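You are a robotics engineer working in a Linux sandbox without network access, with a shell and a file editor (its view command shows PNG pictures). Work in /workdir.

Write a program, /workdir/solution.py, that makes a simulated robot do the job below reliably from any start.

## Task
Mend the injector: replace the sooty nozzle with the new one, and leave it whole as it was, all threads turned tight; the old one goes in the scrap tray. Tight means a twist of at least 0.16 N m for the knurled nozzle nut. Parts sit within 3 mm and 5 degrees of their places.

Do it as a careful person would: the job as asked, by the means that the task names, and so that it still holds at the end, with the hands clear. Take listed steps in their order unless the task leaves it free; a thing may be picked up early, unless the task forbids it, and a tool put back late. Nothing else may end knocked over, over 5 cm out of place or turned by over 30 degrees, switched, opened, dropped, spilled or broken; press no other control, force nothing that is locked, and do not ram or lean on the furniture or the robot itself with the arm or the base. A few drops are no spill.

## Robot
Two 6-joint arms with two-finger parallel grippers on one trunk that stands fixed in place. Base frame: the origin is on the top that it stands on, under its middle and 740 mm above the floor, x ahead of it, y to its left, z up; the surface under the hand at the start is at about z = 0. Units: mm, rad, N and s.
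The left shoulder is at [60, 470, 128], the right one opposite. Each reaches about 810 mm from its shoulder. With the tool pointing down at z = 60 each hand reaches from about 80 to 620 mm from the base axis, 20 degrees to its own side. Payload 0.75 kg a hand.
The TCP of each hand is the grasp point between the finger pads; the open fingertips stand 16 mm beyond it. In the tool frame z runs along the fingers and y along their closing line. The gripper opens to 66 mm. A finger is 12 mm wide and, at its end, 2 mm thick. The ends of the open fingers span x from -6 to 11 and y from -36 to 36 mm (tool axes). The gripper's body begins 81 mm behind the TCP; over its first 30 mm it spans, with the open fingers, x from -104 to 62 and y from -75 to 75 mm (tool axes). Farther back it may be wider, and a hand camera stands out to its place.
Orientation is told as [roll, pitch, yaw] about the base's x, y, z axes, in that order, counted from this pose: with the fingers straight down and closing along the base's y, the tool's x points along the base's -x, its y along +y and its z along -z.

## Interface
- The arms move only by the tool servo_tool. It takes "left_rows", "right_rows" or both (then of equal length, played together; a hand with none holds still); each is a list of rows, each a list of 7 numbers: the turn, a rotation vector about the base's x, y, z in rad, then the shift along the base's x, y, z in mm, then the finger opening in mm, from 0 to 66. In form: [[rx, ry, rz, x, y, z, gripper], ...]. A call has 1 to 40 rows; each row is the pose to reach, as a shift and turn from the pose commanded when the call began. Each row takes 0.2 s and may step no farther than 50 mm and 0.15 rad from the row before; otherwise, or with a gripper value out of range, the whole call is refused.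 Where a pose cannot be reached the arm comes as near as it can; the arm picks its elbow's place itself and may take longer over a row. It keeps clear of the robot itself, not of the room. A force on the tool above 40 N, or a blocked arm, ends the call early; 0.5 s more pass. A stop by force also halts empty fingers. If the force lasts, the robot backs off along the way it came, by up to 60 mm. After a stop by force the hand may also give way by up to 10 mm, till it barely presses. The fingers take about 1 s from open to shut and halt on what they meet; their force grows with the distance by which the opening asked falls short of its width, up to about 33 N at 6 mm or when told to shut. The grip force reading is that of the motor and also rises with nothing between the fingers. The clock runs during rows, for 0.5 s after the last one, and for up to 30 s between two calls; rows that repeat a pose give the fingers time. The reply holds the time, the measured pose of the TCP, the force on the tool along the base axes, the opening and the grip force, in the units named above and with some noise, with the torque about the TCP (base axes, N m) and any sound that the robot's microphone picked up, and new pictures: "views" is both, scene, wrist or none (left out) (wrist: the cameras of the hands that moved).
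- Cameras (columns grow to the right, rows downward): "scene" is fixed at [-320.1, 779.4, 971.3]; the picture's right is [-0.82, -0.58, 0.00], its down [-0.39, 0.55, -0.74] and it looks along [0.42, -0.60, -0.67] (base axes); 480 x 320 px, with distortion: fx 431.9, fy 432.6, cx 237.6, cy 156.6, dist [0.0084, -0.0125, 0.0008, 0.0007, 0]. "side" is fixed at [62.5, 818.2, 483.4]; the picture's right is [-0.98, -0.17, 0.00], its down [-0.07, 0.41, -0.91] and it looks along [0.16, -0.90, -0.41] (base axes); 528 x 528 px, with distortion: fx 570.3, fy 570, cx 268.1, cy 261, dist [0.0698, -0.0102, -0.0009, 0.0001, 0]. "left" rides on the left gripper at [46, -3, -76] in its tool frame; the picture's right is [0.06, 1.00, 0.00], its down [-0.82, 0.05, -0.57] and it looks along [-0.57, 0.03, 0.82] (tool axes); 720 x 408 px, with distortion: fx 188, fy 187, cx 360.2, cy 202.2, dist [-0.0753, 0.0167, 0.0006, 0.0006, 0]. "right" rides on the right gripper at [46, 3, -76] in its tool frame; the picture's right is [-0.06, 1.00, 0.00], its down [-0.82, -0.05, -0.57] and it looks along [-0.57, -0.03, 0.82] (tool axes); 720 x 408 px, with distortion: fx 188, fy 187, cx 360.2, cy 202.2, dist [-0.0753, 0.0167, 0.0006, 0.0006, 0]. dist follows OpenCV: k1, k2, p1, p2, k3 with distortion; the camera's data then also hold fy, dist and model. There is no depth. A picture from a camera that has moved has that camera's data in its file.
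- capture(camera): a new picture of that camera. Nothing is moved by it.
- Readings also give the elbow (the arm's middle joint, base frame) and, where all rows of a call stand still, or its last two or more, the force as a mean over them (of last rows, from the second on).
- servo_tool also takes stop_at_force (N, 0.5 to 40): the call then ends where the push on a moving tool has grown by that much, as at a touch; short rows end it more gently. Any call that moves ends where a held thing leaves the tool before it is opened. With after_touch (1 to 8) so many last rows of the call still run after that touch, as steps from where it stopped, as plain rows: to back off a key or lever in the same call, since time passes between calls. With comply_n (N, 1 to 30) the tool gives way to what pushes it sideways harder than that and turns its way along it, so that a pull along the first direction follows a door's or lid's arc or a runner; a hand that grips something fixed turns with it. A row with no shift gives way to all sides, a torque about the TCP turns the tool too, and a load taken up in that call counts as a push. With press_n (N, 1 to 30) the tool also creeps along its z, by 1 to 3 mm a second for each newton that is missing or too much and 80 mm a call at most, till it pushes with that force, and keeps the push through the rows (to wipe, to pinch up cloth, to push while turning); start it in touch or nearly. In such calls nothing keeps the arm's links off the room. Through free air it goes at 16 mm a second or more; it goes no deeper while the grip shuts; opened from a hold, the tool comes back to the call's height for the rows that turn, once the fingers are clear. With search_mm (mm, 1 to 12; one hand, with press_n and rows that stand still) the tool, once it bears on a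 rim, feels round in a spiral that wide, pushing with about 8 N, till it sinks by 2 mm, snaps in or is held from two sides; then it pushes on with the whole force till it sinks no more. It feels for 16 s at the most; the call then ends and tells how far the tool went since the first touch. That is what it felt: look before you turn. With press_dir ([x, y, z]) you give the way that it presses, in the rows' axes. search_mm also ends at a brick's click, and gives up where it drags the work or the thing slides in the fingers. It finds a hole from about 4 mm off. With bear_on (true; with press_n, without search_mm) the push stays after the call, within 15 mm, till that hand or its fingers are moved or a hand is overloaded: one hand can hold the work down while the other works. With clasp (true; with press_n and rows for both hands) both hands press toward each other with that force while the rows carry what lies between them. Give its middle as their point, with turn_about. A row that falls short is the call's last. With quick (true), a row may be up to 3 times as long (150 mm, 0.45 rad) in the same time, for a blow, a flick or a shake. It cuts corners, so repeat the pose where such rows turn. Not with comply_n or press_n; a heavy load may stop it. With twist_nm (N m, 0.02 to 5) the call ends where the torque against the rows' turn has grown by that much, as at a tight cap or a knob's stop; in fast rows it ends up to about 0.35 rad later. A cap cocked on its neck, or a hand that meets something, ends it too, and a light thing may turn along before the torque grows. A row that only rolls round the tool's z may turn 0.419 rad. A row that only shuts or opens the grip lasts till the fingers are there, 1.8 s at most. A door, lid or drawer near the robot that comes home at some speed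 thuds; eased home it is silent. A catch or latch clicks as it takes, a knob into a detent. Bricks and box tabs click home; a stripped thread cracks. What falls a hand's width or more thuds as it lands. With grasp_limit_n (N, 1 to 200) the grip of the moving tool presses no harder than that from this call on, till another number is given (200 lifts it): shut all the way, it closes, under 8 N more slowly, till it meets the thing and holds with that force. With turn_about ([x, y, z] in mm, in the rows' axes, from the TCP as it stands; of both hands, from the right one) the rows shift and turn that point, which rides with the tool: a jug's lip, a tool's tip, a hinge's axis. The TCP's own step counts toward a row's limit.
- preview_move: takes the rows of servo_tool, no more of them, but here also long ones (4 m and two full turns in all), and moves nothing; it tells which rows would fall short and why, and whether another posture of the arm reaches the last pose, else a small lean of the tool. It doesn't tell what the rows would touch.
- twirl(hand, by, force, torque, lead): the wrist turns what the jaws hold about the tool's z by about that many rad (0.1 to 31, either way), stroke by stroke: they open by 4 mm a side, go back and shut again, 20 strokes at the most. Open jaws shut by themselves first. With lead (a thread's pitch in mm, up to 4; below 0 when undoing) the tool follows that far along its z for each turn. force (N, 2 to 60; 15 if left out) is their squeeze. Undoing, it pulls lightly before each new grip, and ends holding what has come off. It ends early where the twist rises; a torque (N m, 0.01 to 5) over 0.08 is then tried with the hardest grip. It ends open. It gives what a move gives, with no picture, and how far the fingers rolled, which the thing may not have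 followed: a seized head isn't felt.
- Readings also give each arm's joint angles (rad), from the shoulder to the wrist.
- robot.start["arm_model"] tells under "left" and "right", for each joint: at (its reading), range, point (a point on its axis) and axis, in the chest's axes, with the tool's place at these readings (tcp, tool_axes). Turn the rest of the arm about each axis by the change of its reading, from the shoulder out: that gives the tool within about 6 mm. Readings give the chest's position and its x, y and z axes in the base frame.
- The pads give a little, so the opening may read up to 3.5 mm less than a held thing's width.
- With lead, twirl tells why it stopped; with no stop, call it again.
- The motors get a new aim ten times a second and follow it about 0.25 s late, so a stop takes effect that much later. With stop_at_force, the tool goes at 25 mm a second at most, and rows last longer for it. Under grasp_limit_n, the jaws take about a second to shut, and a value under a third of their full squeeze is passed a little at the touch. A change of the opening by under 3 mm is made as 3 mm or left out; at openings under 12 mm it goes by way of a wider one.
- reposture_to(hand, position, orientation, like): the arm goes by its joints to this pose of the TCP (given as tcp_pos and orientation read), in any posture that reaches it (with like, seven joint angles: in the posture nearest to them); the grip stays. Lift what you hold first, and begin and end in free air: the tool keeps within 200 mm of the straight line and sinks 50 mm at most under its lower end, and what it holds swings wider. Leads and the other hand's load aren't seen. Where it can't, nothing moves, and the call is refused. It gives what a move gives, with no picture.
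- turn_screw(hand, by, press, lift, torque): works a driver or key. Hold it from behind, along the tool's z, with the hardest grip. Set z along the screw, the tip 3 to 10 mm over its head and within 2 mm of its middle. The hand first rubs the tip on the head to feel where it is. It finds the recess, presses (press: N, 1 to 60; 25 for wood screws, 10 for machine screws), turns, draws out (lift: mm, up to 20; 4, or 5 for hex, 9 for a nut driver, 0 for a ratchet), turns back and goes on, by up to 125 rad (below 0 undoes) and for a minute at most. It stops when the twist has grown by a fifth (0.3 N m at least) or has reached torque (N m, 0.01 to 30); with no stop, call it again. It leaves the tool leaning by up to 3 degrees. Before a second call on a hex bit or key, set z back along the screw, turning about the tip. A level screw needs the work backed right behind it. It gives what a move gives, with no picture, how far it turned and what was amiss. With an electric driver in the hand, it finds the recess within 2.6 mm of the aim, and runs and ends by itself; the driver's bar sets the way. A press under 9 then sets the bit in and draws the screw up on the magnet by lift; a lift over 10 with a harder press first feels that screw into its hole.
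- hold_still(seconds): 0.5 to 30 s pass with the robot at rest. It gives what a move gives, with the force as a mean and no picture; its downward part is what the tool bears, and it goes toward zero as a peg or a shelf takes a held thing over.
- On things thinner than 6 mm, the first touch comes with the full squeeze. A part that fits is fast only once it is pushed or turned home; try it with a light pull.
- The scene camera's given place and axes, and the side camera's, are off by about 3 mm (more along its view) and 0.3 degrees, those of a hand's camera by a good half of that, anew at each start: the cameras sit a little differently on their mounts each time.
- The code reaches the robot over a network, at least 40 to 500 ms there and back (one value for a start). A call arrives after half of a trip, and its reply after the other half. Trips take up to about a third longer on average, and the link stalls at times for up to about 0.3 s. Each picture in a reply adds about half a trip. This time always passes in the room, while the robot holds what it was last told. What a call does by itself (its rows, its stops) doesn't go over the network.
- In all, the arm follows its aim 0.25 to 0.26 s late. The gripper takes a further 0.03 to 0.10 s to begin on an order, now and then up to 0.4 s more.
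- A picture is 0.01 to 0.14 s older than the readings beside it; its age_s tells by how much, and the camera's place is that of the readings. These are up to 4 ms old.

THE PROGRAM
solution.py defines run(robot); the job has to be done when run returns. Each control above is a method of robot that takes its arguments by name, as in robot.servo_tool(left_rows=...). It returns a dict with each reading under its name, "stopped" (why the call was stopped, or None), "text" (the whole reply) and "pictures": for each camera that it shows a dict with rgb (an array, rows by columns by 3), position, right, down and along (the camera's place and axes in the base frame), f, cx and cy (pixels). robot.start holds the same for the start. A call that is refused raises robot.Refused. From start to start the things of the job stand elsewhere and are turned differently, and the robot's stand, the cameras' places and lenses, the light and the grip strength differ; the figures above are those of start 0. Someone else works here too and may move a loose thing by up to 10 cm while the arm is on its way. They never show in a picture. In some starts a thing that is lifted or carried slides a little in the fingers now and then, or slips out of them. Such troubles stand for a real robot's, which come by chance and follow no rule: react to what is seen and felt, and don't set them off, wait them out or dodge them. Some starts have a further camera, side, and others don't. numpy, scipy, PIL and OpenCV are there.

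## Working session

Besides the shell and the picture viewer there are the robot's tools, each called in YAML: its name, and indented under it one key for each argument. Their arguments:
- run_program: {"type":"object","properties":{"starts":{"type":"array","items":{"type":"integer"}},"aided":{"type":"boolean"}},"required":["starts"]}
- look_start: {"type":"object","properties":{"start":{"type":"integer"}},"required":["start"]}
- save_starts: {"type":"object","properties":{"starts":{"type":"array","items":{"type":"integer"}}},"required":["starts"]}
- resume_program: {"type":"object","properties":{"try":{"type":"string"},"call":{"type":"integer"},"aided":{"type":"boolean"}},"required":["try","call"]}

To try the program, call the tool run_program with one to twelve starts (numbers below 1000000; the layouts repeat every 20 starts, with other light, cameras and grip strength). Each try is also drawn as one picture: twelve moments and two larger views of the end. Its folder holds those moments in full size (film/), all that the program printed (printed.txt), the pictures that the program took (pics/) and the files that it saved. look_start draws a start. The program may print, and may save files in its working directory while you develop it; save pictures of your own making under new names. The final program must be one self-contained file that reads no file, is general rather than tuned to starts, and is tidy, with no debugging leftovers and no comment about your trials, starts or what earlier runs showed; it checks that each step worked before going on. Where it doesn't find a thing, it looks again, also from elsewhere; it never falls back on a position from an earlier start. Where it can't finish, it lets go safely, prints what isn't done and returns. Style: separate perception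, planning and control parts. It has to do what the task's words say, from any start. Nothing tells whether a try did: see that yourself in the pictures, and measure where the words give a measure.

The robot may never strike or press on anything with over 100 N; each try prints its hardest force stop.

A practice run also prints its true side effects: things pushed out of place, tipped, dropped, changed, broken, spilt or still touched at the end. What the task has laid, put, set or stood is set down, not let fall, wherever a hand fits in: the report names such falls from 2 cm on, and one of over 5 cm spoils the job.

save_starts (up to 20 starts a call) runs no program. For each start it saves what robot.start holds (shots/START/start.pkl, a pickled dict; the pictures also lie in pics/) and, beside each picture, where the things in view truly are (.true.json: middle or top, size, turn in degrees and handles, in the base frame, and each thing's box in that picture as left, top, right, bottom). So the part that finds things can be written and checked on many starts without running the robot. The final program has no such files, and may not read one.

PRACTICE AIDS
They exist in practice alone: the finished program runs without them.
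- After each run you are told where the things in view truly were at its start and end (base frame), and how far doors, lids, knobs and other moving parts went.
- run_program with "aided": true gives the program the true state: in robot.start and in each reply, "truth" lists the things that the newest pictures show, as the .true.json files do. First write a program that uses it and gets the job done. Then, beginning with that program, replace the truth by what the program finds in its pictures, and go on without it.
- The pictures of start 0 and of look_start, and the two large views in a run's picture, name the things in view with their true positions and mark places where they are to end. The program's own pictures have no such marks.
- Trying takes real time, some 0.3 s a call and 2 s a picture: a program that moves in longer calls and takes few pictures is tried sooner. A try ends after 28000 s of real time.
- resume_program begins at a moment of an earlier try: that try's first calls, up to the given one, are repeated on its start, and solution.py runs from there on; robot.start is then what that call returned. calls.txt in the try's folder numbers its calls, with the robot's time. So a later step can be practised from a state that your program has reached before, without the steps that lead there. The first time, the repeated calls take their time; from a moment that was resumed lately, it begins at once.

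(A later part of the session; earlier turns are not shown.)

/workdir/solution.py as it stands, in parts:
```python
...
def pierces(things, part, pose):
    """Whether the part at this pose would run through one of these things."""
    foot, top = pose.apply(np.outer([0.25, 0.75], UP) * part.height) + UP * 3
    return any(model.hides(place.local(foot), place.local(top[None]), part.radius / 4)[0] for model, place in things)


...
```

run_program:
  starts: [410,411,412,413,414,415,416,417,418,419]

```text
start 410: the program ran to its end; ended at 549 s after 424 calls; force stops 0; side effects: none; picture: runs/037_start410/film.png
truly, at the start (base frame, mm): new nozzle middle [214.0, -132.0, 27.0], turned 156.0 degrees; copper sealing sleeve middle [275.0, -50.0, 127.0], turned -90.0 degrees; knurled nozzle nut middle [275.0, -50.0, 97.0], turned -90.0 degrees; sooty nozzle middle [275.0, -50.0, 121.0], turned -90.0 degrees; scrap top [145.0, 88.0, 4.0], turned -123.0 degrees; scrap tray middle [145.0, 88.0, 13.0], turned -123.0 degrees; leaflet middle [609.0, -35.0, 133.0], turned -79.0 degrees
truly, at the end (base frame, mm): new nozzle middle [274.0, -50.0, 121.0], turned 169.0 degrees; copper sealing sleeve middle [274.0, -50.0, 127.0], turned -98.0 degrees; knurled nozzle nut middle [275.0, -50.0, 97.0], turned 10.0 degrees; sooty nozzle middle [143.0, 87.0, 31.0], turned 178.0 degrees; scrap top [145.0, 88.0, 4.0], turned -123.0 degrees; pump vane middle [290.0, 493.0, 16.0], turned -90.0 degrees; drive gear middle [370.0, 514.0, 29.0], turned -90.0 degrees; pump vane middle [290.0, 531.0, 16.0], turned -90.0 degrees; brass thumb nut middle [220.0, 520.0, 8.0], turned -90.0 degrees; vane rack middle [290.0, 550.0, 6.0], turned -90.0 degrees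; pump rotor middle [370.0, 586.0, 26.0], turned -90.0 degrees; shaft rack middle [370.0, 550.0, 13.0], turned -90.0 degrees
The injector is mended, and the sooty nozzle is in the scrap tray.

start 411: the program ran to its end; ended at 599 s after 445 calls; force stops 0; side effects: none; picture: runs/037_start411/film.png
truly, at the start (base frame, mm): new nozzle middle [176.0, -174.0, 27.0], turned 115.0 degrees; copper sealing sleeve middle [225.0, -50.0, 127.0], turned -90.0 degrees; knurled nozzle nut middle [225.0, -50.0, 97.0], turned -90.0 degrees; sooty nozzle middle [225.0, -50.0, 121.0], turned -90.0 degrees; scrap top [253.0, 110.0, 4.0], turned -115.0 degrees; scrap tray middle [253.0, 110.0, 13.0], turned -115.0 degrees; leaflet middle [524.0, -161.0, 133.0], turned -81.0 degrees
truly, at the end (base frame, mm): new nozzle middle [225.0, -50.0, 121.0], turned 114.0 degrees; copper sealing sleeve middle [224.0, -49.0, 127.0], turned 36.0 degrees; knurled nozzle nut middle [225.0, -50.0, 97.0], turned 17.0 degrees; sooty nozzle middle [252.0, 104.0, 31.0], turned -60.0 degrees; scrap top [253.0, 110.0, 4.0], turned -115.0 degrees; shaft rack middle [320.0, 550.0, 13.0], turned -90.0 degrees; leaflet middle [524.0, -161.0, 133.0], turned -81.0 degrees; scrap tray middle [253.0, 110.0, 13.0], turned -115.0 degrees
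The injector is mended, and the sooty nozzle is in the scrap tray.

start 412: the program ran to its end; ended at 802 s after 454 calls; force stops 0; side effects: none; picture: runs/037_start412/film.png
truly, at the start (base frame, mm): new nozzle middle [275.0, -280.0, 27.0], turned -144.0 degrees; copper sealing sleeve middle [225.0, -50.0, 127.0], turned -90.0 degrees; knurled nozzle nut middle [225.0, -50.0, 97.0], turned -90.0 degrees; sooty nozzle middle [225.0, -50.0, 121.0], turned -90.0 degrees; scrap top [155.0, 80.0, 4.0], turned -66.0 degrees; leaflet middle [448.0, -138.0, 133.0], turned -102.0 degrees; scrap tray middle [155.0, 80.0, 13.0], turned -66.0 degrees
truly, at the end (base frame, mm): new nozzle middle [225.0, -50.0, 121.0], turned 134.0 degrees; copper sealing sleeve middle [225.0, -51.0, 127.0], turned -99.0 degrees; knurled nozzle nut middle [225.0, -50.0, 97.0], turned -18.0 degrees; sooty nozzle middle [156.0, 82.0, 31.0], turned -147.0 degrees; scrap top [155.0, 80.0, 4.0], turned -66.0 degrees; drive gear middle [320.0, 514.0, 29.0], turned -90.0 degrees; pump vane middle [240.0, 493.0, 16.0], turned -90.0 degrees; pump vane middle [240.0, 531.0, 16.0], turned -90.0 degrees; brass thumb nut middle [170.0, 520.0, 8.0], turned -90.0 degrees; vane rack middle [240.0, 550.0, 6.0], turned -90.0 degrees; pump rotor middle [320.0, 586.0, 26.0], turned -90.0 degrees; shaft rack middle [320.0, 550.0, 13.0], turned -90.0 degrees; leaflet middle [448.0, -138.0, 133.0], turned -102.0 degrees
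The injector is mended, and the sooty nozzle is in the scrap tray.

start 413: the program ran to its end; ended at 569 s after 426 calls; force stops 0; side effects: none; picture: runs/037_start413/film.png
truly, at the start (base frame, mm): new nozzle middle [122.0, -178.0, 27.0], turned 74.0 degrees; copper sealing sleeve middle [225.0, 0.0, 127.0], turned -90.0 degrees; knurled nozzle nut middle [225.0, 0.0, 97.0], turned -90.0 degrees; sooty nozzle middle [225.0, 0.0, 121.0], turned -90.0 degrees; scrap top [152.0, 194.0, 4.0], turned -89.0 degrees; scrap tray middle [152.0, 194.0, 13.0], turned -89.0 degrees; leaflet middle [544.0, 17.0, 133.0], turned -98.0 degrees
truly, at the end (base frame, mm): new nozzle middle [225.0, 0.0, 121.0], turned 61.0 degrees; copper sealing sleeve middle [225.0, 1.0, 127.0], turned -83.0 degrees; knurled nozzle nut middle [225.0, 0.0, 97.0], turned 18.0 degrees; sooty nozzle middle [153.0, 192.0, 31.0], turned -36.0 degrees; scrap top [152.0, 194.0, 4.0], turned -89.0 degrees; drive gear middle [320.0, 564.0, 29.0], turned -90.0 degrees; pump vane middle [240.0, 543.0, 16.0], turned -90.0 degrees; shaft rack middle [320.0, 600.0, 13.0], turned -90.0 degrees; vane rack middle [240.0, 600.0, 6.0], turned -90.0 degrees; pump rotor middle [320.0, 636.0, 26.0], turned -90.0 degrees; scrap tray middle [152.0, 194.0, 13.0], turned -89.0 degrees
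The injector is mended, and the sooty nozzle is in the scrap tray.

start 414: the program ran to its end; ended at 524 s after 407 calls; force stops 0; side effects: none; picture: runs/037_start414/film.png
truly, at the start (base frame, mm): new nozzle middle [171.0, -118.0, 27.0], turned -123.0 degrees; copper sealing sleeve middle [175.0, 50.0, 127.0], turned -90.0 degrees; knurled nozzle nut middle [175.0, 50.0, 97.0], turned -90.0 degrees; sooty nozzle middle [175.0, 50.0, 121.0], turned -90.0 degrees; scrap top [147.0, 225.0, 4.0], turned -66.0 degrees; leaflet middle [465.0, 37.0, 133.0], turned -107.0 degrees; scrap tray middle [147.0, 225.0, 13.0], turned -66.0 degrees
truly, at the end (base frame, mm): new nozzle middle [175.0, 50.0, 121.0], turned -114.0 degrees; copper sealing sleeve middle [175.0, 51.0, 127.0], turned -93.0 degrees; knurled nozzle nut middle [175.0, 50.0, 97.0], turned -9.0 degrees; sooty nozzle middle [147.0, 226.0, 31.0], turned -155.0 degrees; scrap top [148.0, 225.0, 4.0], turned -66.0 degrees; drive gear middle [270.0, 614.0, 29.0], turned -90.0 degrees; scrap tray middle [148.0, 225.0, 13.0], turned -66.0 degrees; shaft rack middle [270.0, 650.0, 13.0], turned -90.0 degrees; pump rotor middle [270.0, 686.0, 26.0], turned -90.0 degrees
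The injector is mended, and the sooty nozzle is in the scrap tray.

start 415: the program ran to its end; ended at 696 s after 427 calls; force stops 0; side effects: none; picture: runs/037_start415/film.png
truly, at the start (base frame, mm): new nozzle middle [353.0, 42.0, 27.0], turned 177.0 degrees; copper sealing sleeve middle [275.0, 0.0, 127.0], turned -90.0 degrees; knurled nozzle nut middle [275.0, 0.0, 97.0], turned -90.0 degrees; sooty nozzle middle [275.0, 0.0, 121.0], turned -90.0 degrees; scrap top [244.0, 166.0, 4.0], turned -121.0 degrees; scrap tray middle [244.0, 166.0, 13.0], turned -121.0 degrees; leaflet middle [540.0, -92.0, 133.0], turned -74.0 degrees
truly, at the end (base frame, mm): nozzle spacer middle [275.0, 0.0, 90.0], turned -90.0 degrees; new nozzle middle [274.0, 0.0, 121.0], turned -79.0 degrees; copper sealing sleeve middle [274.0, 0.0, 127.0], turned -82.0 degrees; knurled nozzle nut middle [275.0, 0.0, 97.0], turned 10.0 degrees; sooty nozzle middle [247.0, 170.0, 31.0], turned -71.0 degrees; scrap top [244.0, 166.0, 4.0], turned -121.0 degrees; brass thumb nut middle [220.0, 570.0, 8.0], turned -90.0 degrees; pump vane middle [290.0, 581.0, 16.0], turned -90.0 degrees; vane rack middle [290.0, 600.0, 6.0], turned -90.0 degrees; shaft rack middle [370.0, 600.0, 13.0], turned -90.0 degrees; scrap tray middle [244.0, 166.0, 13.0], turned -121.0 degrees; pump rotor middle [370.0, 636.0, 26.0], turned -90.0 degrees
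The injector is mended, and the sooty nozzle is in the scrap tray.

start 416: the program ran to its end; ended at 592 s after 426 calls; force stops 0; side effects: none; picture: runs/037_start416/film.png
truly, at the start (base frame, mm): new nozzle middle [359.0, -47.0, 27.0], turned -107.0 degrees; copper sealing sleeve middle [275.0, -50.0, 127.0], turned -90.0 degrees; knurled nozzle nut middle [275.0, -50.0, 97.0], turned -90.0 degrees; sooty nozzle middle [275.0, -50.0, 121.0], turned -90.0 degrees; scrap top [172.0, 56.0, 4.0], turned -59.0 degrees; scrap tray middle [172.0, 56.0, 13.0], turned -59.0 degrees; leaflet middle [530.0, 52.0, 133.0], turned -95.0 degrees
truly, at the end (base frame, mm): new nozzle middle [275.0, -51.0, 121.0], turned 144.0 degrees; copper sealing sleeve middle [275.0, -51.0, 127.0], turned -89.0 degrees; knurled nozzle nut middle [275.0, -50.0, 97.0], turned 20.0 degrees; sooty nozzle middle [172.0, 56.0, 31.0], turned -111.0 degrees; scrap top [172.0, 57.0, 4.0], turned -59.0 degrees; pump vane middle [290.0, 493.0, 16.0], turned -90.0 degrees; drive gear middle [370.0, 514.0, 29.0], turned -90.0 degrees; pump vane middle [290.0, 531.0, 16.0], turned -90.0 degrees; brass thumb nut middle [220.0, 520.0, 8.0], turned -90.0 degrees; vane rack middle [290.0, 550.0, 6.0], turned -90.0 degrees; pump rotor middle [370.0, 586.0, 26.0], turned -90.0 degrees; shaft rack middle [370.0, 550.0, 13.0], turned -90.0 degrees
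The injector is mended, and the sooty nozzle is in the scrap tray.

start 417: the program ran to its end; ended at 619 s after 418 calls; force stops 0; side effects: none; picture: runs/037_start417/film.png
truly, at the start (base frame, mm): new nozzle middle [218.0, 105.0, 27.0], turned 82.0 degrees; copper sealing sleeve middle [275.0, 50.0, 127.0], turned -90.0 degrees; knurled nozzle nut middle [275.0, 50.0, 97.0], turned -90.0 degrees; sooty nozzle middle [275.0, 50.0, 121.0], turned -90.0 degrees; scrap top [268.0, 283.0, 4.0], turned -60.0 degrees; scrap tray middle [268.0, 283.0, 13.0], turned -60.0 degrees; leaflet middle [586.0, 7.0, 133.0], turned -105.0 degrees; pump vane middle [290.0, 593.0, 16.0], turned -90.0 degrees; drive gear middle [370.0, 614.0, 29.0], turned -90.0 degrees
truly, at the end (base frame, mm): new nozzle middle [275.0, 51.0, 121.0], turned 84.0 degrees; copper sealing sleeve middle [275.0, 51.0, 127.0], turned -93.0 degrees; knurled nozzle nut middle [275.0, 50.0, 97.0], turned 10.0 degrees; sooty nozzle middle [266.0, 284.0, 31.0], turned -14.0 degrees; scrap top [268.0, 283.0, 4.0], turned -60.0 degrees; scrap tray middle [268.0, 283.0, 13.0], turned -60.0 degrees; pump vane middle [290.0, 593.0, 16.0], turned -90.0 degrees; drive gear middle [370.0, 614.0, 29.0], turned -90.0 degrees; vane rack middle [290.0, 650.0, 6.0], turned -90.0 degrees; shaft rack middle [370.0, 650.0, 13.0], turned -90.0 degrees; pump rotor middle [370.0, 686.0, 26.0], turned -90.0 degrees
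The injector is mended, and the sooty nozzle is in the scrap tray.

start 418: the program ran to its end; ended at 608 s after 446 calls; force stops 0; side effects: none; picture: runs/037_start418/film.png
truly, at the start (base frame, mm): new nozzle middle [118.0, -174.0, 27.0], turned 63.0 degrees; copper sealing sleeve middle [225.0, 50.0, 127.0], turned -90.0 degrees; knurled nozzle nut middle [225.0, 50.0, 97.0], turned -90.0 degrees; sooty nozzle middle [225.0, 50.0, 121.0], turned -90.0 degrees; scrap top [90.0, 183.0, 4.0], turned -60.0 degrees; leaflet middle [472.0, 98.0, 133.0], turned -106.0 degrees; scrap tray middle [90.0, 183.0, 13.0], turned -60.0 degrees
truly, at the end (base frame, mm): new nozzle middle [225.0, 50.0, 121.0], turned 59.0 degrees; copper sealing sleeve middle [224.0, 50.0, 127.0], turned -96.0 degrees; knurled nozzle nut middle [225.0, 50.0, 97.0], turned 8.0 degrees; sooty nozzle middle [91.0, 180.0, 31.0], turned -171.0 degrees; scrap top [90.0, 183.0, 4.0], turned -60.0 degrees; pump vane middle [240.0, 593.0, 16.0], turned -90.0 degrees; drive gear middle [320.0, 614.0, 29.0], turned -90.0 degrees; pump vane middle [240.0, 631.0, 16.0], turned -90.0 degrees; vane rack middle [240.0, 650.0, 6.0], turned -90.0 degrees; shaft rack middle [320.0, 650.0, 13.0], turned -90.0 degrees; pump rotor middle [320.0, 686.0, 26.0], turned -90.0 degrees; scrap tray middle [90.0, 183.0, 13.0], turned -60.0 degrees; leaflet middle [472.0, 98.0, 133.0], turned -106.0 degrees
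The injector is mended, and the sooty nozzle is in the scrap tray.

start 419: the program ran to its end; ended at 608 s after 436 calls; force stops 0; side effects: none; picture: runs/037_start419/film.png
truly, at the start (base frame, mm): new nozzle middle [235.0, -151.0, 27.0], turned -88.0 degrees; copper sealing sleeve middle [275.0, 50.0, 127.0], turned -90.0 degrees; knurled nozzle nut middle [275.0, 50.0, 97.0], turned -90.0 degrees; sooty nozzle middle [275.0, 50.0, 121.0], turned -90.0 degrees; scrap top [275.0, 238.0, 4.0], turned -79.0 degrees; leaflet middle [487.0, 156.0, 133.0], turned -81.0 degrees; scrap tray middle [275.0, 238.0, 13.0], turned -79.0 degrees
truly, at the end (base frame, mm): new nozzle middle [275.0, 50.0, 121.0], turned -76.0 degrees; copper sealing sleeve middle [274.0, 51.0, 127.0], turned -94.0 degrees; knurled nozzle nut middle [275.0, 50.0, 97.0], turned 9.0 degrees; sooty nozzle middle [275.0, 235.0, 31.0], turned 171.0 degrees; scrap top [276.0, 237.0, 4.0], turned -79.0 degrees; scrap tray middle [276.0, 237.0, 13.0], turned -79.0 degrees; leaflet middle [487.0, 156.0, 133.0], turned -81.0 degrees
The injector is mended, and the sooty nozzle is in the scrap tray.
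```

View /workdir/runs/037_start415/film.png

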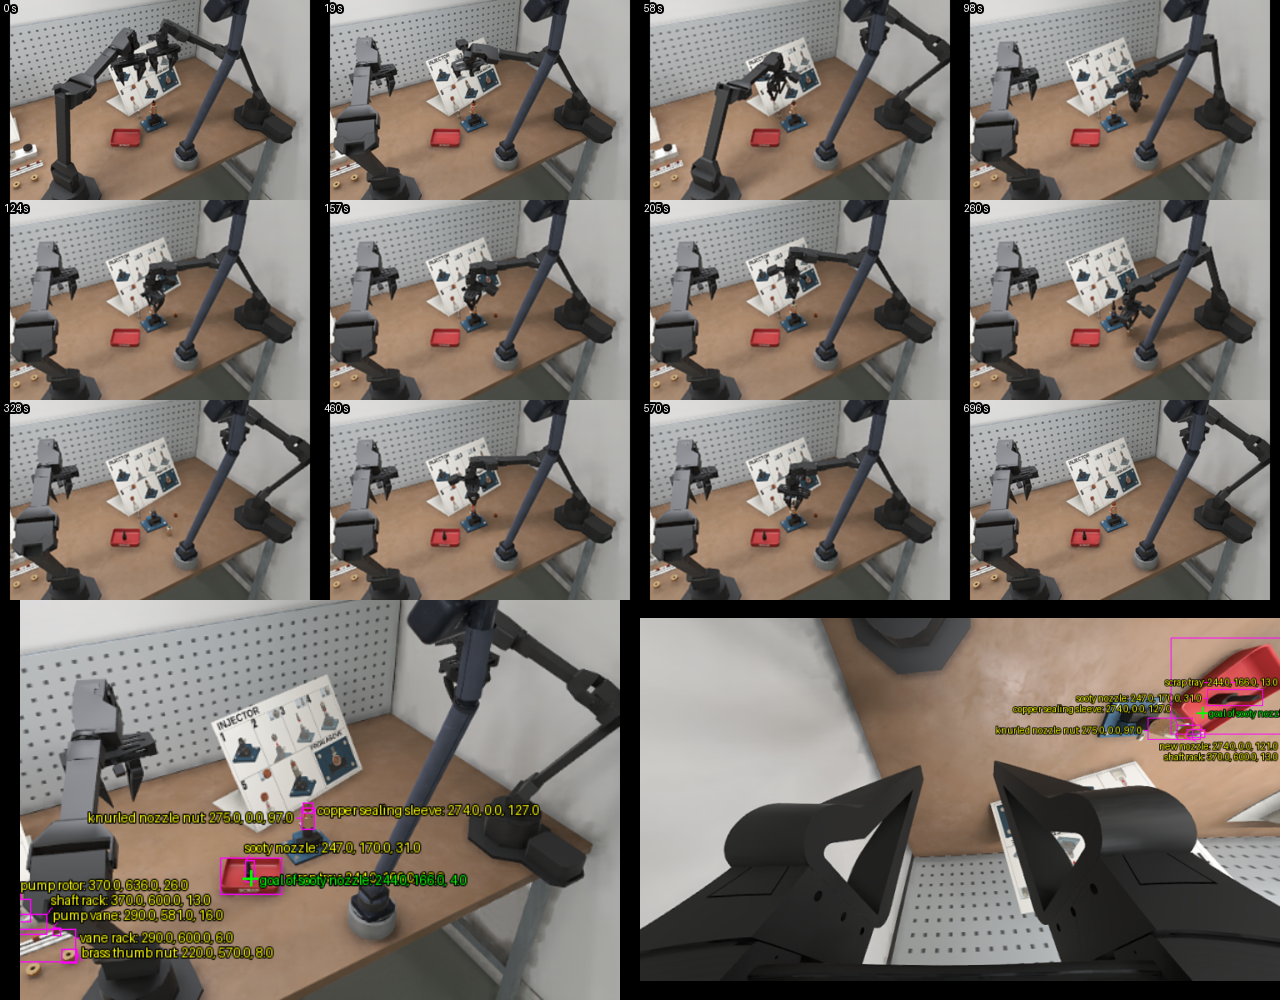

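```bash
cd /workdir
sed -n 1,30p solution.py; diff dev/final_033.py solution.py
```

```text
"""Replace the sooty nozzle of the injector with the new one.

The program has three parts. Perception fits outline models of the vise, the
parts and the fingers to the pictures. Planning picks hands, places and paths.
Control moves the soft arms and carries out and checks each step.
Units are mm, rad, N and s; poses are given in the base frame.
"""
import copy
import itertools
from collections import namedtuple
from functools import lru_cache, partial

import cv2
import numpy as np
from scipy.spatial.transform import Rotation


# --------------------------------------------------------------------------
# Geometry
# --------------------------------------------------------------------------

UP = np.array([0.0, 0.0, 1.0])
TOOL_DOWN = np.diag([-1.0, 1.0, -1.0])
LEVER = np.array([200.0, 200.0, 200.0, 1.0, 1.0, 1.0])  # weighs a turn against a shift


def unit(v):
    return v / np.maximum(np.linalg.norm(v, axis=-1, keepdims=True), 1e-12)


702c702
< SEARCH_CENTRE, SEARCH_SPAN = np.array([240.0, 0.0]), np.array([300.0, 420.0])
---
> SEARCH_CENTRE, SEARCH_SPAN = np.array([275.0, 0.0]), np.array([265.0, 420.0])
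832,833c832,841
<     red = is_red(colours[own] / shade) & (colours[own, 0] > 0.25 * shade)
<     return part.colour(colours[own] / shade).mean() > 0.17 and red.mean() < 0.3, foreign[around].mean()
---
>     body = colours[own] / shade
>     painted = np.mean(is_red(body) & (body[:, 0] > 0.25)) > 0.3 or is_blue(body).mean() > 0.6
>     proper, glaring = part.colour(body), body.mean(-1) > 0.8
>     return proper.sum() > 0.17 * np.sum(proper | ~glaring) and not painted, foreign[around].mean()
> 
> 
> def pierces(things, part, pose):
>     """Whether the part at this pose would run through one of these things."""
>     foot, top = pose.apply(np.outer([0.25, 0.75], UP) * part.height) + UP * 3
>     return any(model.hides(place.local(foot), place.local(top[None]), part.radius / 4)[0] for model, place in things)
897c905,907
<     right, foreign = (False, 1.0) if pose is None else appearance(view, part, pose)
---
>     if pose is None or pierces(view.blockers, part, pose):
>         return None
>     right, foreign = appearance(view, part, pose)
920c930,931
< RESERVE = 12.0  # of reach, kept by a plan for what turns out a little otherwise
---
> ELBOW_ROOM = 50.0  # sideways beyond the shoulder, where a wall may stand
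> RESERVE = 12.0  # of both, kept by a plan for what turns out a little otherwise
960c971
<         if angles is None:
---
>         if angles is None or abs(self.elbow(angles)[1]) > abs(self.shoulder[1]) + ELBOW_ROOM - reserve:
965a977,980
>     def elbow(self, angles):
>         waist, lift = turn(self.axes[:2] * (angles - self.home)[:2, None])
>         return self.shoulder + waist @ lift @ (self.points[2] - self.shoulder)
> 
1055,1056c1070,1071
<     def over_injector(self, point):
<         return point[2] > 60 and np.linalg.norm((point - self.vise.p)[:2]) < 10
---
>     def over_injector(self, point, within=10):
>         return point[2] > 60 and np.linalg.norm((point - self.vise.p)[:2]) < within
1314a1330,1333
> class Knock(Mishap):
>     """A move that has run into something."""
> 
> 
1500c1519
<             raise Mishap(f"the {self.hand} hand met something")
---
>             raise Knock(f"the {self.hand} hand met something")
1846c1865
<         """Search the table for the part, and make sure of it from close by."""
---
>         """Search the table for the part, and make sure of it from close by: from above, or next time from aside."""
1851c1870,1871
<                 if sum(np.linalg.norm(point - other) < 15 for other in tried) < 2:
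---
>                 visits = sum(np.linalg.norm(point - other) < 15 for other in tried)
>                 if visits < 3:
1853c1873,1874
<                     view = self.hover(part, part.resting(point))
---
>                     aside = 25 * (visits == 1) * unit((point - bench.vise.p) * [1, 1, 0])
>                     view = self.hover(part, part.resting(point + aside))
1880c1901
<         """Find a lost part: back on the injector if it was lost there, or else on the table."""
---
>         """Find a lost part: back on the injector if it was lost near there, or else on the table."""
1883c1904
<         if bench.over_injector(place):
---
>         if bench.over_injector(place, 50):
1908c1929
<         self.pick(plan.arm, part, plan.grip, plan.axes)
---
>         self.pick(part, plan)
1940,1941c1961,1962
<     def pick(self, arm, part, grip, axes):
<         bench, crew = self.bench, self.crew
---
>     def pick(self, part, plan):
>         bench, crew, arm, grip = self.bench, self.crew, plan.arm, plan.grip
1944,1945c1965,1966
<             direction = part.pose.axis @ axes
<             square = axes @ turn_between(grip.squared(direction), direction)
---
>             direction = part.pose.axis @ plan.axes
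>             square = plan.axes @ turn_between(grip.squared(direction), direction)
1947a1969,1975
>         def feel_down(rise):
>             short = arm.slide(grasp(rise), (0, 0, PAD_Z), 6, 3)
>             if short > 4:
>                 grip.cost += 30
>                 raise Mishap(f"something is in the way of the fingers at the {part.name}")
>             return short
> 
1951c1979,1982
<         arm.move(grasp(10), 50)
---
>         if plan.cost < CRAMPED:
>             arm.move(grasp(10), 50)
>         else:
>             feel_down(10)
1953,1956c1984
<         short = arm.slide(grasp(), (0, 0, PAD_Z), 6, 3)
<         if short > 4:
<             grip.cost += 30
<             raise Mishap(f"something is in the way of the fingers at the {part.name}")
---
>         short = feel_down(0)
2123c2151
< MOST_STEPS, MOST_MISHAPS = 80, 14
---
> MOST_STEPS, MOST_MISHAPS, MOST_KNOCKS = 80, 14, 3
2164c2192
<         mishaps = 0
---
>         mishaps = []
2173,2174c2201,2203
<                 self.checked, mishaps = False, mishaps + 1
<                 if mishaps > MOST_MISHAPS:
---
>                 mishaps.append(type(mishap))
>                 self.checked = False
>                 if len(mishaps) > MOST_MISHAPS or mishaps.count(Knock) > MOST_KNOCKS:
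```

run_program:
  starts: [420,421,422,423,424,425,426,427,428,429]

```text
start 420: the program ran to its end; ended at 621 s after 423 calls; force stops 0; side effects: none; picture: runs/038_start420/film.png
truly, at the start (base frame, mm): new nozzle middle [330.0, -35.0, 27.0], turned -24.0 degrees; copper sealing sleeve middle [275.0, 50.0, 127.0], turned -90.0 degrees; knurled nozzle nut middle [275.0, 50.0, 97.0], turned -90.0 degrees; sooty nozzle middle [275.0, 50.0, 121.0], turned -90.0 degrees; scrap top [203.0, 234.0, 4.0], turned -89.0 degrees; scrap tray middle [203.0, 234.0, 13.0], turned -89.0 degrees; leaflet middle [566.0, -75.0, 133.0], turned -100.0 degrees; pump vane middle [290.0, 593.0, 16.0], turned -90.0 degrees; drive gear middle [370.0, 614.0, 29.0], turned -90.0 degrees
truly, at the end (base frame, mm): new nozzle middle [275.0, 50.0, 121.0], turned 146.0 degrees; copper sealing sleeve middle [275.0, 51.0, 127.0], turned -94.0 degrees; knurled nozzle nut middle [275.0, 50.0, 97.0], turned -27.0 degrees; sooty nozzle middle [203.0, 232.0, 31.0], turned -40.0 degrees; scrap top [203.0, 234.0, 4.0], turned -89.0 degrees; scrap tray middle [203.0, 234.0, 13.0], turned -89.0 degrees; pump vane middle [290.0, 593.0, 16.0], turned -90.0 degrees; drive gear middle [370.0, 614.0, 29.0], turned -90.0 degrees; vane rack middle [290.0, 650.0, 6.0], turned -90.0 degrees; shaft rack middle [370.0, 650.0, 13.0], turned -90.0 degrees; pump rotor middle [370.0, 686.0, 26.0], turned -90.0 degrees
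The injector is mended, and the sooty nozzle is in the scrap tray.

start 421: the program ran to its end; ended at 667 s after 486 calls; force stops 1, the hardest at 40 N; side effects: none; picture: runs/038_start421/film.png
truly, at the start (base frame, mm): new nozzle middle [194.0, 6.0, 27.0], turned -108.0 degrees; copper sealing sleeve middle [275.0, 50.0, 127.0], turned -90.0 degrees; knurled nozzle nut middle [275.0, 50.0, 97.0], turned -90.0 degrees; sooty nozzle middle [275.0, 50.0, 121.0], turned -90.0 degrees; scrap top [250.0, 230.0, 4.0], turned -76.0 degrees; scrap tray middle [250.0, 230.0, 13.0], turned -76.0 degrees; leaflet middle [552.0, -55.0, 133.0], turned -81.0 degrees
truly, at the end (base frame, mm): nozzle spacer middle [275.0, 50.0, 90.0], turned -90.0 degrees; new nozzle middle [275.0, 50.0, 121.0], turned 164.0 degrees; copper sealing sleeve middle [274.0, 51.0, 127.0], turned -96.0 degrees; knurled nozzle nut middle [275.0, 50.0, 97.0], turned 61.0 degrees; sooty nozzle middle [249.0, 232.0, 31.0], turned -28.0 degrees; scrap top [251.0, 230.0, 4.0], turned -76.0 degrees; scrap tray middle [251.0, 230.0, 13.0], turned -76.0 degrees; pump vane middle [290.0, 593.0, 16.0], turned -90.0 degrees; brass thumb nut middle [220.0, 620.0, 8.0], turned -90.0 degrees; pump vane middle [290.0, 631.0, 16.0], turned -90.0 degrees; vane rack middle [290.0, 650.0, 6.0], turned -90.0 degrees; shaft rack middle [370.0, 650.0, 13.0], turned -90.0 degrees
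While trying to take the nut off: the nut is not in the fingers.
While trying to take the nut off: the nut is not in the fingers.
While trying to put the nut on: the nut is not in its place.
The injector is mended, and the sooty nozzle is in the scrap tray.

start 422: the program ran to its end; ended at 619 s after 411 calls; force stops 0; side effects: none; picture: runs/038_start422/film.png
truly, at the start (base frame, mm): new nozzle middle [318.0, -87.0, 27.0], turned 16.0 degrees; copper sealing sleeve middle [175.0, -50.0, 127.0], turned -90.0 degrees; knurled nozzle nut middle [175.0, -50.0, 97.0], turned -90.0 degrees; sooty nozzle middle [175.0, -50.0, 121.0], turned -90.0 degrees; scrap top [202.0, 125.0, 4.0], turned -51.0 degrees; scrap tray middle [202.0, 125.0, 13.0], turned -51.0 degrees; leaflet middle [484.0, -45.0, 133.0], turned -94.0 degrees
truly, at the end (base frame, mm): nozzle spacer middle [175.0, -50.0, 90.0], turned -92.0 degrees; new nozzle middle [175.0, -50.0, 121.0], turned -55.0 degrees; copper sealing sleeve middle [175.0, -51.0, 127.0], turned -100.0 degrees; knurled nozzle nut middle [175.0, -50.0, 97.0], turned 8.0 degrees; sooty nozzle middle [204.0, 123.0, 31.0], turned -131.0 degrees; scrap top [202.0, 125.0, 4.0], turned -51.0 degrees; drive gear middle [270.0, 514.0, 29.0], turned -90.0 degrees; pump vane middle [190.0, 493.0, 16.0], turned -90.0 degrees; shaft rack middle [270.0, 550.0, 13.0], turned -90.0 degrees; pump vane middle [190.0, 531.0, 16.0], turned -90.0 degrees; vane rack middle [190.0, 550.0, 6.0], turned -90.0 degrees; scrap tray middle [202.0, 125.0, 13.0], turned -51.0 degrees
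The injector is mended, and the sooty nozzle is in the scrap tray.

start 423: the program ran to its end; ended at 561 s after 423 calls; force stops 0; side effects: none; picture: runs/038_start423/film.png
truly, at the start (base frame, mm): new nozzle middle [132.0, -80.0, 27.0], turned 127.0 degrees; copper sealing sleeve middle [225.0, -50.0, 127.0], turned -90.0 degrees; knurled nozzle nut middle [225.0, -50.0, 97.0], turned -90.0 degrees; sooty nozzle middle [225.0, -50.0, 121.0], turned -90.0 degrees; scrap top [164.0, 110.0, 4.0], turned -110.0 degrees; leaflet middle [467.0, -71.0, 133.0], turned -70.0 degrees; scrap tray middle [164.0, 110.0, 13.0], turned -110.0 degrees
truly, at the end (base frame, mm): new nozzle middle [225.0, -50.0, 121.0], turned 157.0 degrees; copper sealing sleeve middle [225.0, -50.0, 127.0], turned -84.0 degrees; knurled nozzle nut middle [225.0, -50.0, 97.0], turned 18.0 degrees; sooty nozzle middle [163.0, 107.0, 31.0], turned -50.0 degrees; scrap top [164.0, 110.0, 4.0], turned -110.0 degrees; drive gear middle [320.0, 514.0, 29.0], turned -90.0 degrees; pump vane middle [240.0, 493.0, 16.0], turned -90.0 degrees; pump vane middle [240.0, 531.0, 16.0], turned -90.0 degrees; brass thumb nut middle [170.0, 520.0, 8.0], turned -90.0 degrees; vane rack middle [240.0, 550.0, 6.0], turned -90.0 degrees; pump rotor middle [320.0, 586.0, 26.0], turned -90.0 degrees; shaft rack middle [320.0, 550.0, 13.0], turned -90.0 degrees; scrap tray middle [164.0, 110.0, 13.0], turned -110.0 degrees
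The injector is mended, and the sooty nozzle is in the scrap tray.

start 424: the program ran to its end; ended at 611 s after 438 calls; force stops 0; side effects: none; picture: runs/038_start424/film.png
truly, at the start (base frame, mm): new nozzle middle [138.0, -192.0, 27.0], turned -163.0 degrees; copper sealing sleeve middle [225.0, -50.0, 127.0], turned -90.0 degrees; knurled nozzle nut middle [225.0, -50.0, 97.0], turned -90.0 degrees; sooty nozzle middle [225.0, -50.0, 121.0], turned -90.0 degrees; scrap top [137.0, 132.0, 4.0], turned -125.0 degrees; leaflet middle [433.0, -92.0, 133.0], turned -80.0 degrees; drive gear middle [320.0, 514.0, 29.0], turned -90.0 degrees; pump rotor middle [320.0, 586.0, 26.0], turned -90.0 degrees; pump vane middle [240.0, 493.0, 16.0], turned -90.0 degrees; pump vane middle [240.0, 531.0, 16.0], turned -90.0 degrees; shaft rack middle [320.0, 550.0, 13.0], turned -90.0 degrees; vane rack middle [240.0, 550.0, 6.0], turned -90.0 degrees; brass thumb nut middle [170.0, 520.0, 8.0], turned -90.0 degrees; feed pump block middle [250.0, 750.0, 41.0], turned -90.0 degrees; leaflet middle [528.0, 750.0, 133.0], turned -90.0 degrees
truly, at the end (base frame, mm): nozzle spacer middle [225.0, -50.0, 90.0], turned -90.0 degrees; new nozzle middle [225.0, -50.0, 121.0], turned -177.0 degrees; copper sealing sleeve middle [224.0, -50.0, 127.0], turned -96.0 degrees; knurled nozzle nut middle [225.0, -50.0, 97.0], turned 15.0 degrees; sooty nozzle middle [136.0, 125.0, 31.0], turned -67.0 degrees; scrap top [137.0, 132.0, 4.0], turned -125.0 degrees; drive gear middle [320.0, 514.0, 29.0], turned -90.0 degrees; pump vane middle [240.0, 493.0, 16.0], turned -90.0 degrees; pump vane middle [240.0, 531.0, 16.0], turned -90.0 degrees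; brass thumb nut middle [170.0, 520.0, 8.0], turned -90.0 degrees; vane rack middle [240.0, 550.0, 6.0], turned -90.0 degrees; shaft rack middle [320.0, 550.0, 13.0], turned -90.0 degrees; pump rotor middle [320.0, 586.0, 26.0], turned -90.0 degrees; scrap tray middle [137.0, 132.0, 13.0], turned -125.0 degrees; leaflet middle [433.0, -92.0, 133.0], turned -80.0 degrees
The injector is mended, and the sooty nozzle is in the scrap tray.

start 425: the program ran to its end; ended at 706 s after 428 calls; force stops 0; side effects: none; picture: runs/038_start425/film.png
truly, at the start (base frame, mm): new nozzle middle [127.0, -104.0, 27.0], turned 177.0 degrees; copper sealing sleeve middle [225.0, -100.0, 127.0], turned -90.0 degrees; knurled nozzle nut middle [225.0, -100.0, 97.0], turned -90.0 degrees; sooty nozzle middle [225.0, -100.0, 121.0], turned -90.0 degrees; scrap top [157.0, 115.0, 4.0], turned -74.0 degrees; drive gear middle [320.0, 464.0, 29.0], turned -90.0 degrees; pump rotor middle [320.0, 536.0, 26.0], turned -90.0 degrees; shaft rack middle [320.0, 500.0, 13.0], turned -90.0 degrees; pump vane middle [240.0, 481.0, 16.0], turned -90.0 degrees; pump vane middle [240.0, 443.0, 16.0], turned -90.0 degrees; vane rack middle [240.0, 500.0, 6.0], turned -90.0 degrees; brass thumb nut middle [170.0, 470.0, 8.0], turned -90.0 degrees; leaflet middle [515.0, -82.0, 133.0], turned -79.0 degrees; feed pump block middle [250.0, 700.0, 41.0], turned -90.0 degrees; leaflet middle [528.0, 700.0, 133.0], turned -90.0 degrees
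truly, at the end (base frame, mm): new nozzle middle [225.0, -100.0, 121.0], turned -136.0 degrees; copper sealing sleeve middle [225.0, -100.0, 127.0], turned -88.0 degrees; knurled nozzle nut middle [225.0, -100.0, 97.0], turned -38.0 degrees; sooty nozzle middle [159.0, 118.0, 31.0], turned -98.0 degrees; scrap top [157.0, 116.0, 4.0], turned -74.0 degrees; drive gear middle [320.0, 464.0, 29.0], turned -90.0 degrees; pump vane middle [240.0, 443.0, 16.0], turned -90.0 degrees; pump vane middle [240.0, 481.0, 16.0], turned -90.0 degrees; pump rotor middle [320.0, 536.0, 26.0], turned -90.0 degrees; brass thumb nut middle [170.0, 470.0, 8.0], turned -90.0 degrees; vane rack middle [240.0, 500.0, 6.0], turned -90.0 degrees; shaft rack middle [320.0, 500.0, 13.0], turned -90.0 degrees; feed pump block middle [250.0, 700.0, 41.0], turned -90.0 degrees; scrap tray middle [157.0, 116.0, 13.0], turned -74.0 degrees
The injector is mended, and the sooty nozzle is in the scrap tray.

start 426: the program ran to its end; ended at 596 s after 460 calls; force stops 0; side effects: none; picture: runs/038_start426/film.png
truly, at the start (base frame, mm): new nozzle middle [342.0, -105.0, 27.0], turned -79.0 degrees; copper sealing sleeve middle [225.0, 0.0, 127.0], turned -90.0 degrees; knurled nozzle nut middle [225.0, 0.0, 97.0], turned -90.0 degrees; sooty nozzle middle [225.0, 0.0, 121.0], turned -90.0 degrees; scrap top [111.0, 202.0, 4.0], turned -110.0 degrees; scrap tray middle [111.0, 202.0, 13.0], turned -110.0 degrees; leaflet middle [552.0, -85.0, 133.0], turned -75.0 degrees
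truly, at the end (base frame, mm): new nozzle middle [225.0, 0.0, 121.0], turned -58.0 degrees; copper sealing sleeve middle [224.0, 0.0, 127.0], turned 171.0 degrees; knurled nozzle nut middle [225.0, 0.0, 97.0], turned 7.0 degrees; sooty nozzle middle [109.0, 198.0, 31.0], turned -52.0 degrees; scrap top [111.0, 201.0, 4.0], turned -110.0 degrees; scrap tray middle [111.0, 201.0, 13.0], turned -110.0 degrees
The injector is mended, and the sooty nozzle is in the scrap tray.

start 427: the program ran to its end; ended at 715 s after 428 calls; force stops 0; side effects: none; picture: runs/038_start427/film.png
truly, at the start (base frame, mm): new nozzle middle [171.0, -62.0, 27.0], turned 21.0 degrees; copper sealing sleeve middle [275.0, -100.0, 127.0], turned -90.0 degrees; knurled nozzle nut middle [275.0, -100.0, 97.0], turned -90.0 degrees; sooty nozzle middle [275.0, -100.0, 121.0], turned -90.0 degrees; scrap top [276.0, 109.0, 4.0], turned -103.0 degrees; scrap tray middle [276.0, 109.0, 13.0], turned -103.0 degrees; leaflet middle [562.0, -72.0, 133.0], turned -92.0 degrees
truly, at the end (base frame, mm): nozzle spacer middle [275.0, -100.0, 90.0], turned -90.0 degrees; new nozzle middle [275.0, -100.0, 121.0], turned 5.0 degrees; copper sealing sleeve middle [275.0, -100.0, 127.0], turned -86.0 degrees; knurled nozzle nut middle [275.0, -100.0, 97.0], turned -14.0 degrees; sooty nozzle middle [276.0, 111.0, 31.0], turned -109.0 degrees; scrap top [276.0, 109.0, 4.0], turned -103.0 degrees; pump vane middle [290.0, 443.0, 16.0], turned -90.0 degrees; drive gear middle [370.0, 464.0, 29.0], turned -90.0 degrees; pump vane middle [290.0, 481.0, 16.0], turned -90.0 degrees; brass thumb nut middle [220.0, 470.0, 8.0], turned -90.0 degrees; vane rack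 middle [290.0, 500.0, 6.0], turned -90.0 degrees; pump rotor middle [370.0, 536.0, 26.0], turned -90.0 degrees; shaft rack middle [370.0, 500.0, 13.0], turned -90.0 degrees; feed pump block middle [300.0, 700.0, 41.0], turned -90.0 degrees; scrap tray middle [276.0, 109.0, 13.0], turned -103.0 degrees
While trying to put the nut on: the nut is not in its place.
The injector is mended, and the sooty nozzle is in the scrap tray.

start 428: the program ran to its end; ended at 818 s after 546 calls; force stops 0; side effects: none; picture: runs/038_start428/film.png
truly, at the start (base frame, mm): new nozzle middle [105.0, -75.0, 27.0], turned -167.0 degrees; copper sealing sleeve middle [175.0, 50.0, 127.0], turned -90.0 degrees; knurled nozzle nut middle [175.0, 50.0, 97.0], turned -90.0 degrees; sooty nozzle middle [175.0, 50.0, 121.0], turned -90.0 degrees; scrap top [41.0, 152.0, 4.0], turned -104.0 degrees; leaflet middle [434.0, 13.0, 133.0], turned -103.0 degrees; scrap tray middle [41.0, 152.0, 13.0], turned -104.0 degrees
truly, at the end (base frame, mm): new nozzle middle [175.0, 51.0, 121.0], turned 35.0 degrees; copper sealing sleeve middle [175.0, 51.0, 127.0], turned -76.0 degrees; knurled nozzle nut middle [175.0, 50.0, 97.0], turned -13.0 degrees; sooty nozzle middle [41.0, 151.0, 31.0], turned -32.0 degrees; scrap top [40.0, 152.0, 4.0], turned -104.0 degrees; drive gear middle [270.0, 614.0, 29.0], turned -90.0 degrees; shaft rack middle [270.0, 650.0, 13.0], turned -90.0 degrees; pump rotor middle [270.0, 686.0, 26.0], turned -90.0 degrees
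While trying to put the new nozzle on: the new nozzle is not in the fingers.
While trying to put the sleeve on: the sleeve is not in its place.
The injector is mended, and the sooty nozzle is in the scrap tray.

start 429: the program ran to its end; ended at 629 s after 425 calls; force stops 0; side effects: none; picture: runs/038_start429/film.png
truly, at the start (base frame, mm): new nozzle middle [366.0, 3.0, 27.0], turned 44.0 degrees; copper sealing sleeve middle [275.0, 0.0, 127.0], turned -90.0 degrees; knurled nozzle nut middle [275.0, 0.0, 97.0], turned -90.0 degrees; sooty nozzle middle [275.0, 0.0, 121.0], turned -90.0 degrees; scrap top [298.0, 221.0, 4.0], turned -62.0 degrees; scrap tray middle [298.0, 221.0, 13.0], turned -62.0 degrees; leaflet middle [506.0, -38.0, 133.0], turned -91.0 degrees
truly, at the end (base frame, mm): new nozzle middle [275.0, 0.0, 121.0], turned -59.0 degrees; copper sealing sleeve middle [274.0, 0.0, 127.0], turned -92.0 degrees; knurled nozzle nut middle [275.0, 0.0, 97.0], turned 69.0 degrees; sooty nozzle middle [301.0, 220.0, 31.0], turned -5.0 degrees; scrap top [298.0, 221.0, 4.0], turned -62.0 degrees; pump vane middle [290.0, 543.0, 16.0], turned -90.0 degrees; drive gear middle [370.0, 564.0, 29.0], turned -90.0 degrees; brass thumb nut middle [220.0, 570.0, 8.0], turned -90.0 degrees; pump vane middle [290.0, 581.0, 16.0], turned -90.0 degrees; scrap tray middle [298.0, 221.0, 13.0], turned -62.0 degrees; vane rack middle [290.0, 600.0, 6.0], turned -90.0 degrees; shaft rack middle [370.0, 600.0, 13.0], turned -90.0 degrees; pump rotor middle [370.0, 636.0, 26.0], turned -90.0 degrees
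While trying to put the nut on: the nut is not in its place.
The injector is mended, and the sooty nozzle is in the scrap tray.
```

```bash
cd /workdir && cmp solution.py dev/cand_037.py && echo same && wc -l solution.py && python -m py_compile solution.py && echo compiles; ls; ls -d */ | head -50; find . -maxdepth 3 -type d -name '*42[1789]*' | head -20
```

```text
same
2242 solution.py
compiles
__pycache__
dev
mk.sh
pics
runs
shots
show.py
solution.py
src
start0
v
__pycache__/
dev/
pics/
runs/
shots/
src/
start0/
v/
./runs/038_start429
./runs/038_start421
./runs/038_start427
./runs/038_start428
```

```bash
cd /workdir/runs && for s in 421 427 428 429; do echo "=== $s"; ls 038_start$s | head; cat 038_start$s/printed.txt | head -60; done; ls | grep -E '^03[78]' | head -50
```

```text
=== 421
calls.txt
film
film.png
pics
printed.txt
solution.py
While trying to take the nut off: the nut is not in the fingers.
While trying to take the nut off: the nut is not in the fingers.
While trying to put the nut on: the nut is not in its place.
The injector is mended, and the sooty nozzle is in the scrap tray.
=== 427
calls.txt
film
film.png
pics
printed.txt
solution.py
While trying to put the nut on: the nut is not in its place.
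The injector is mended, and the sooty nozzle is in the scrap tray.
=== 428
calls.txt
film
film.png
pics
printed.txt
solution.py
While trying to put the new nozzle on: the new nozzle is not in the fingers.
While trying to put the sleeve on: the sleeve is not in its place.
The injector is mended, and the sooty nozzle is in the scrap tray.
=== 429
calls.txt
film
film.png
pics
printed.txt
solution.py
While trying to put the nut on: the nut is not in its place.
The injector is mended, and the sooty nozzle is in the scrap tray.
037_start410
037_start411
037_start412
037_start413
037_start414
037_start415
037_start416
037_start417
037_start418
037_start419
038_start420
038_start421
038_start422
038_start423
038_start424
038_start425
038_start426
038_start427
038_start428
038_start429
```

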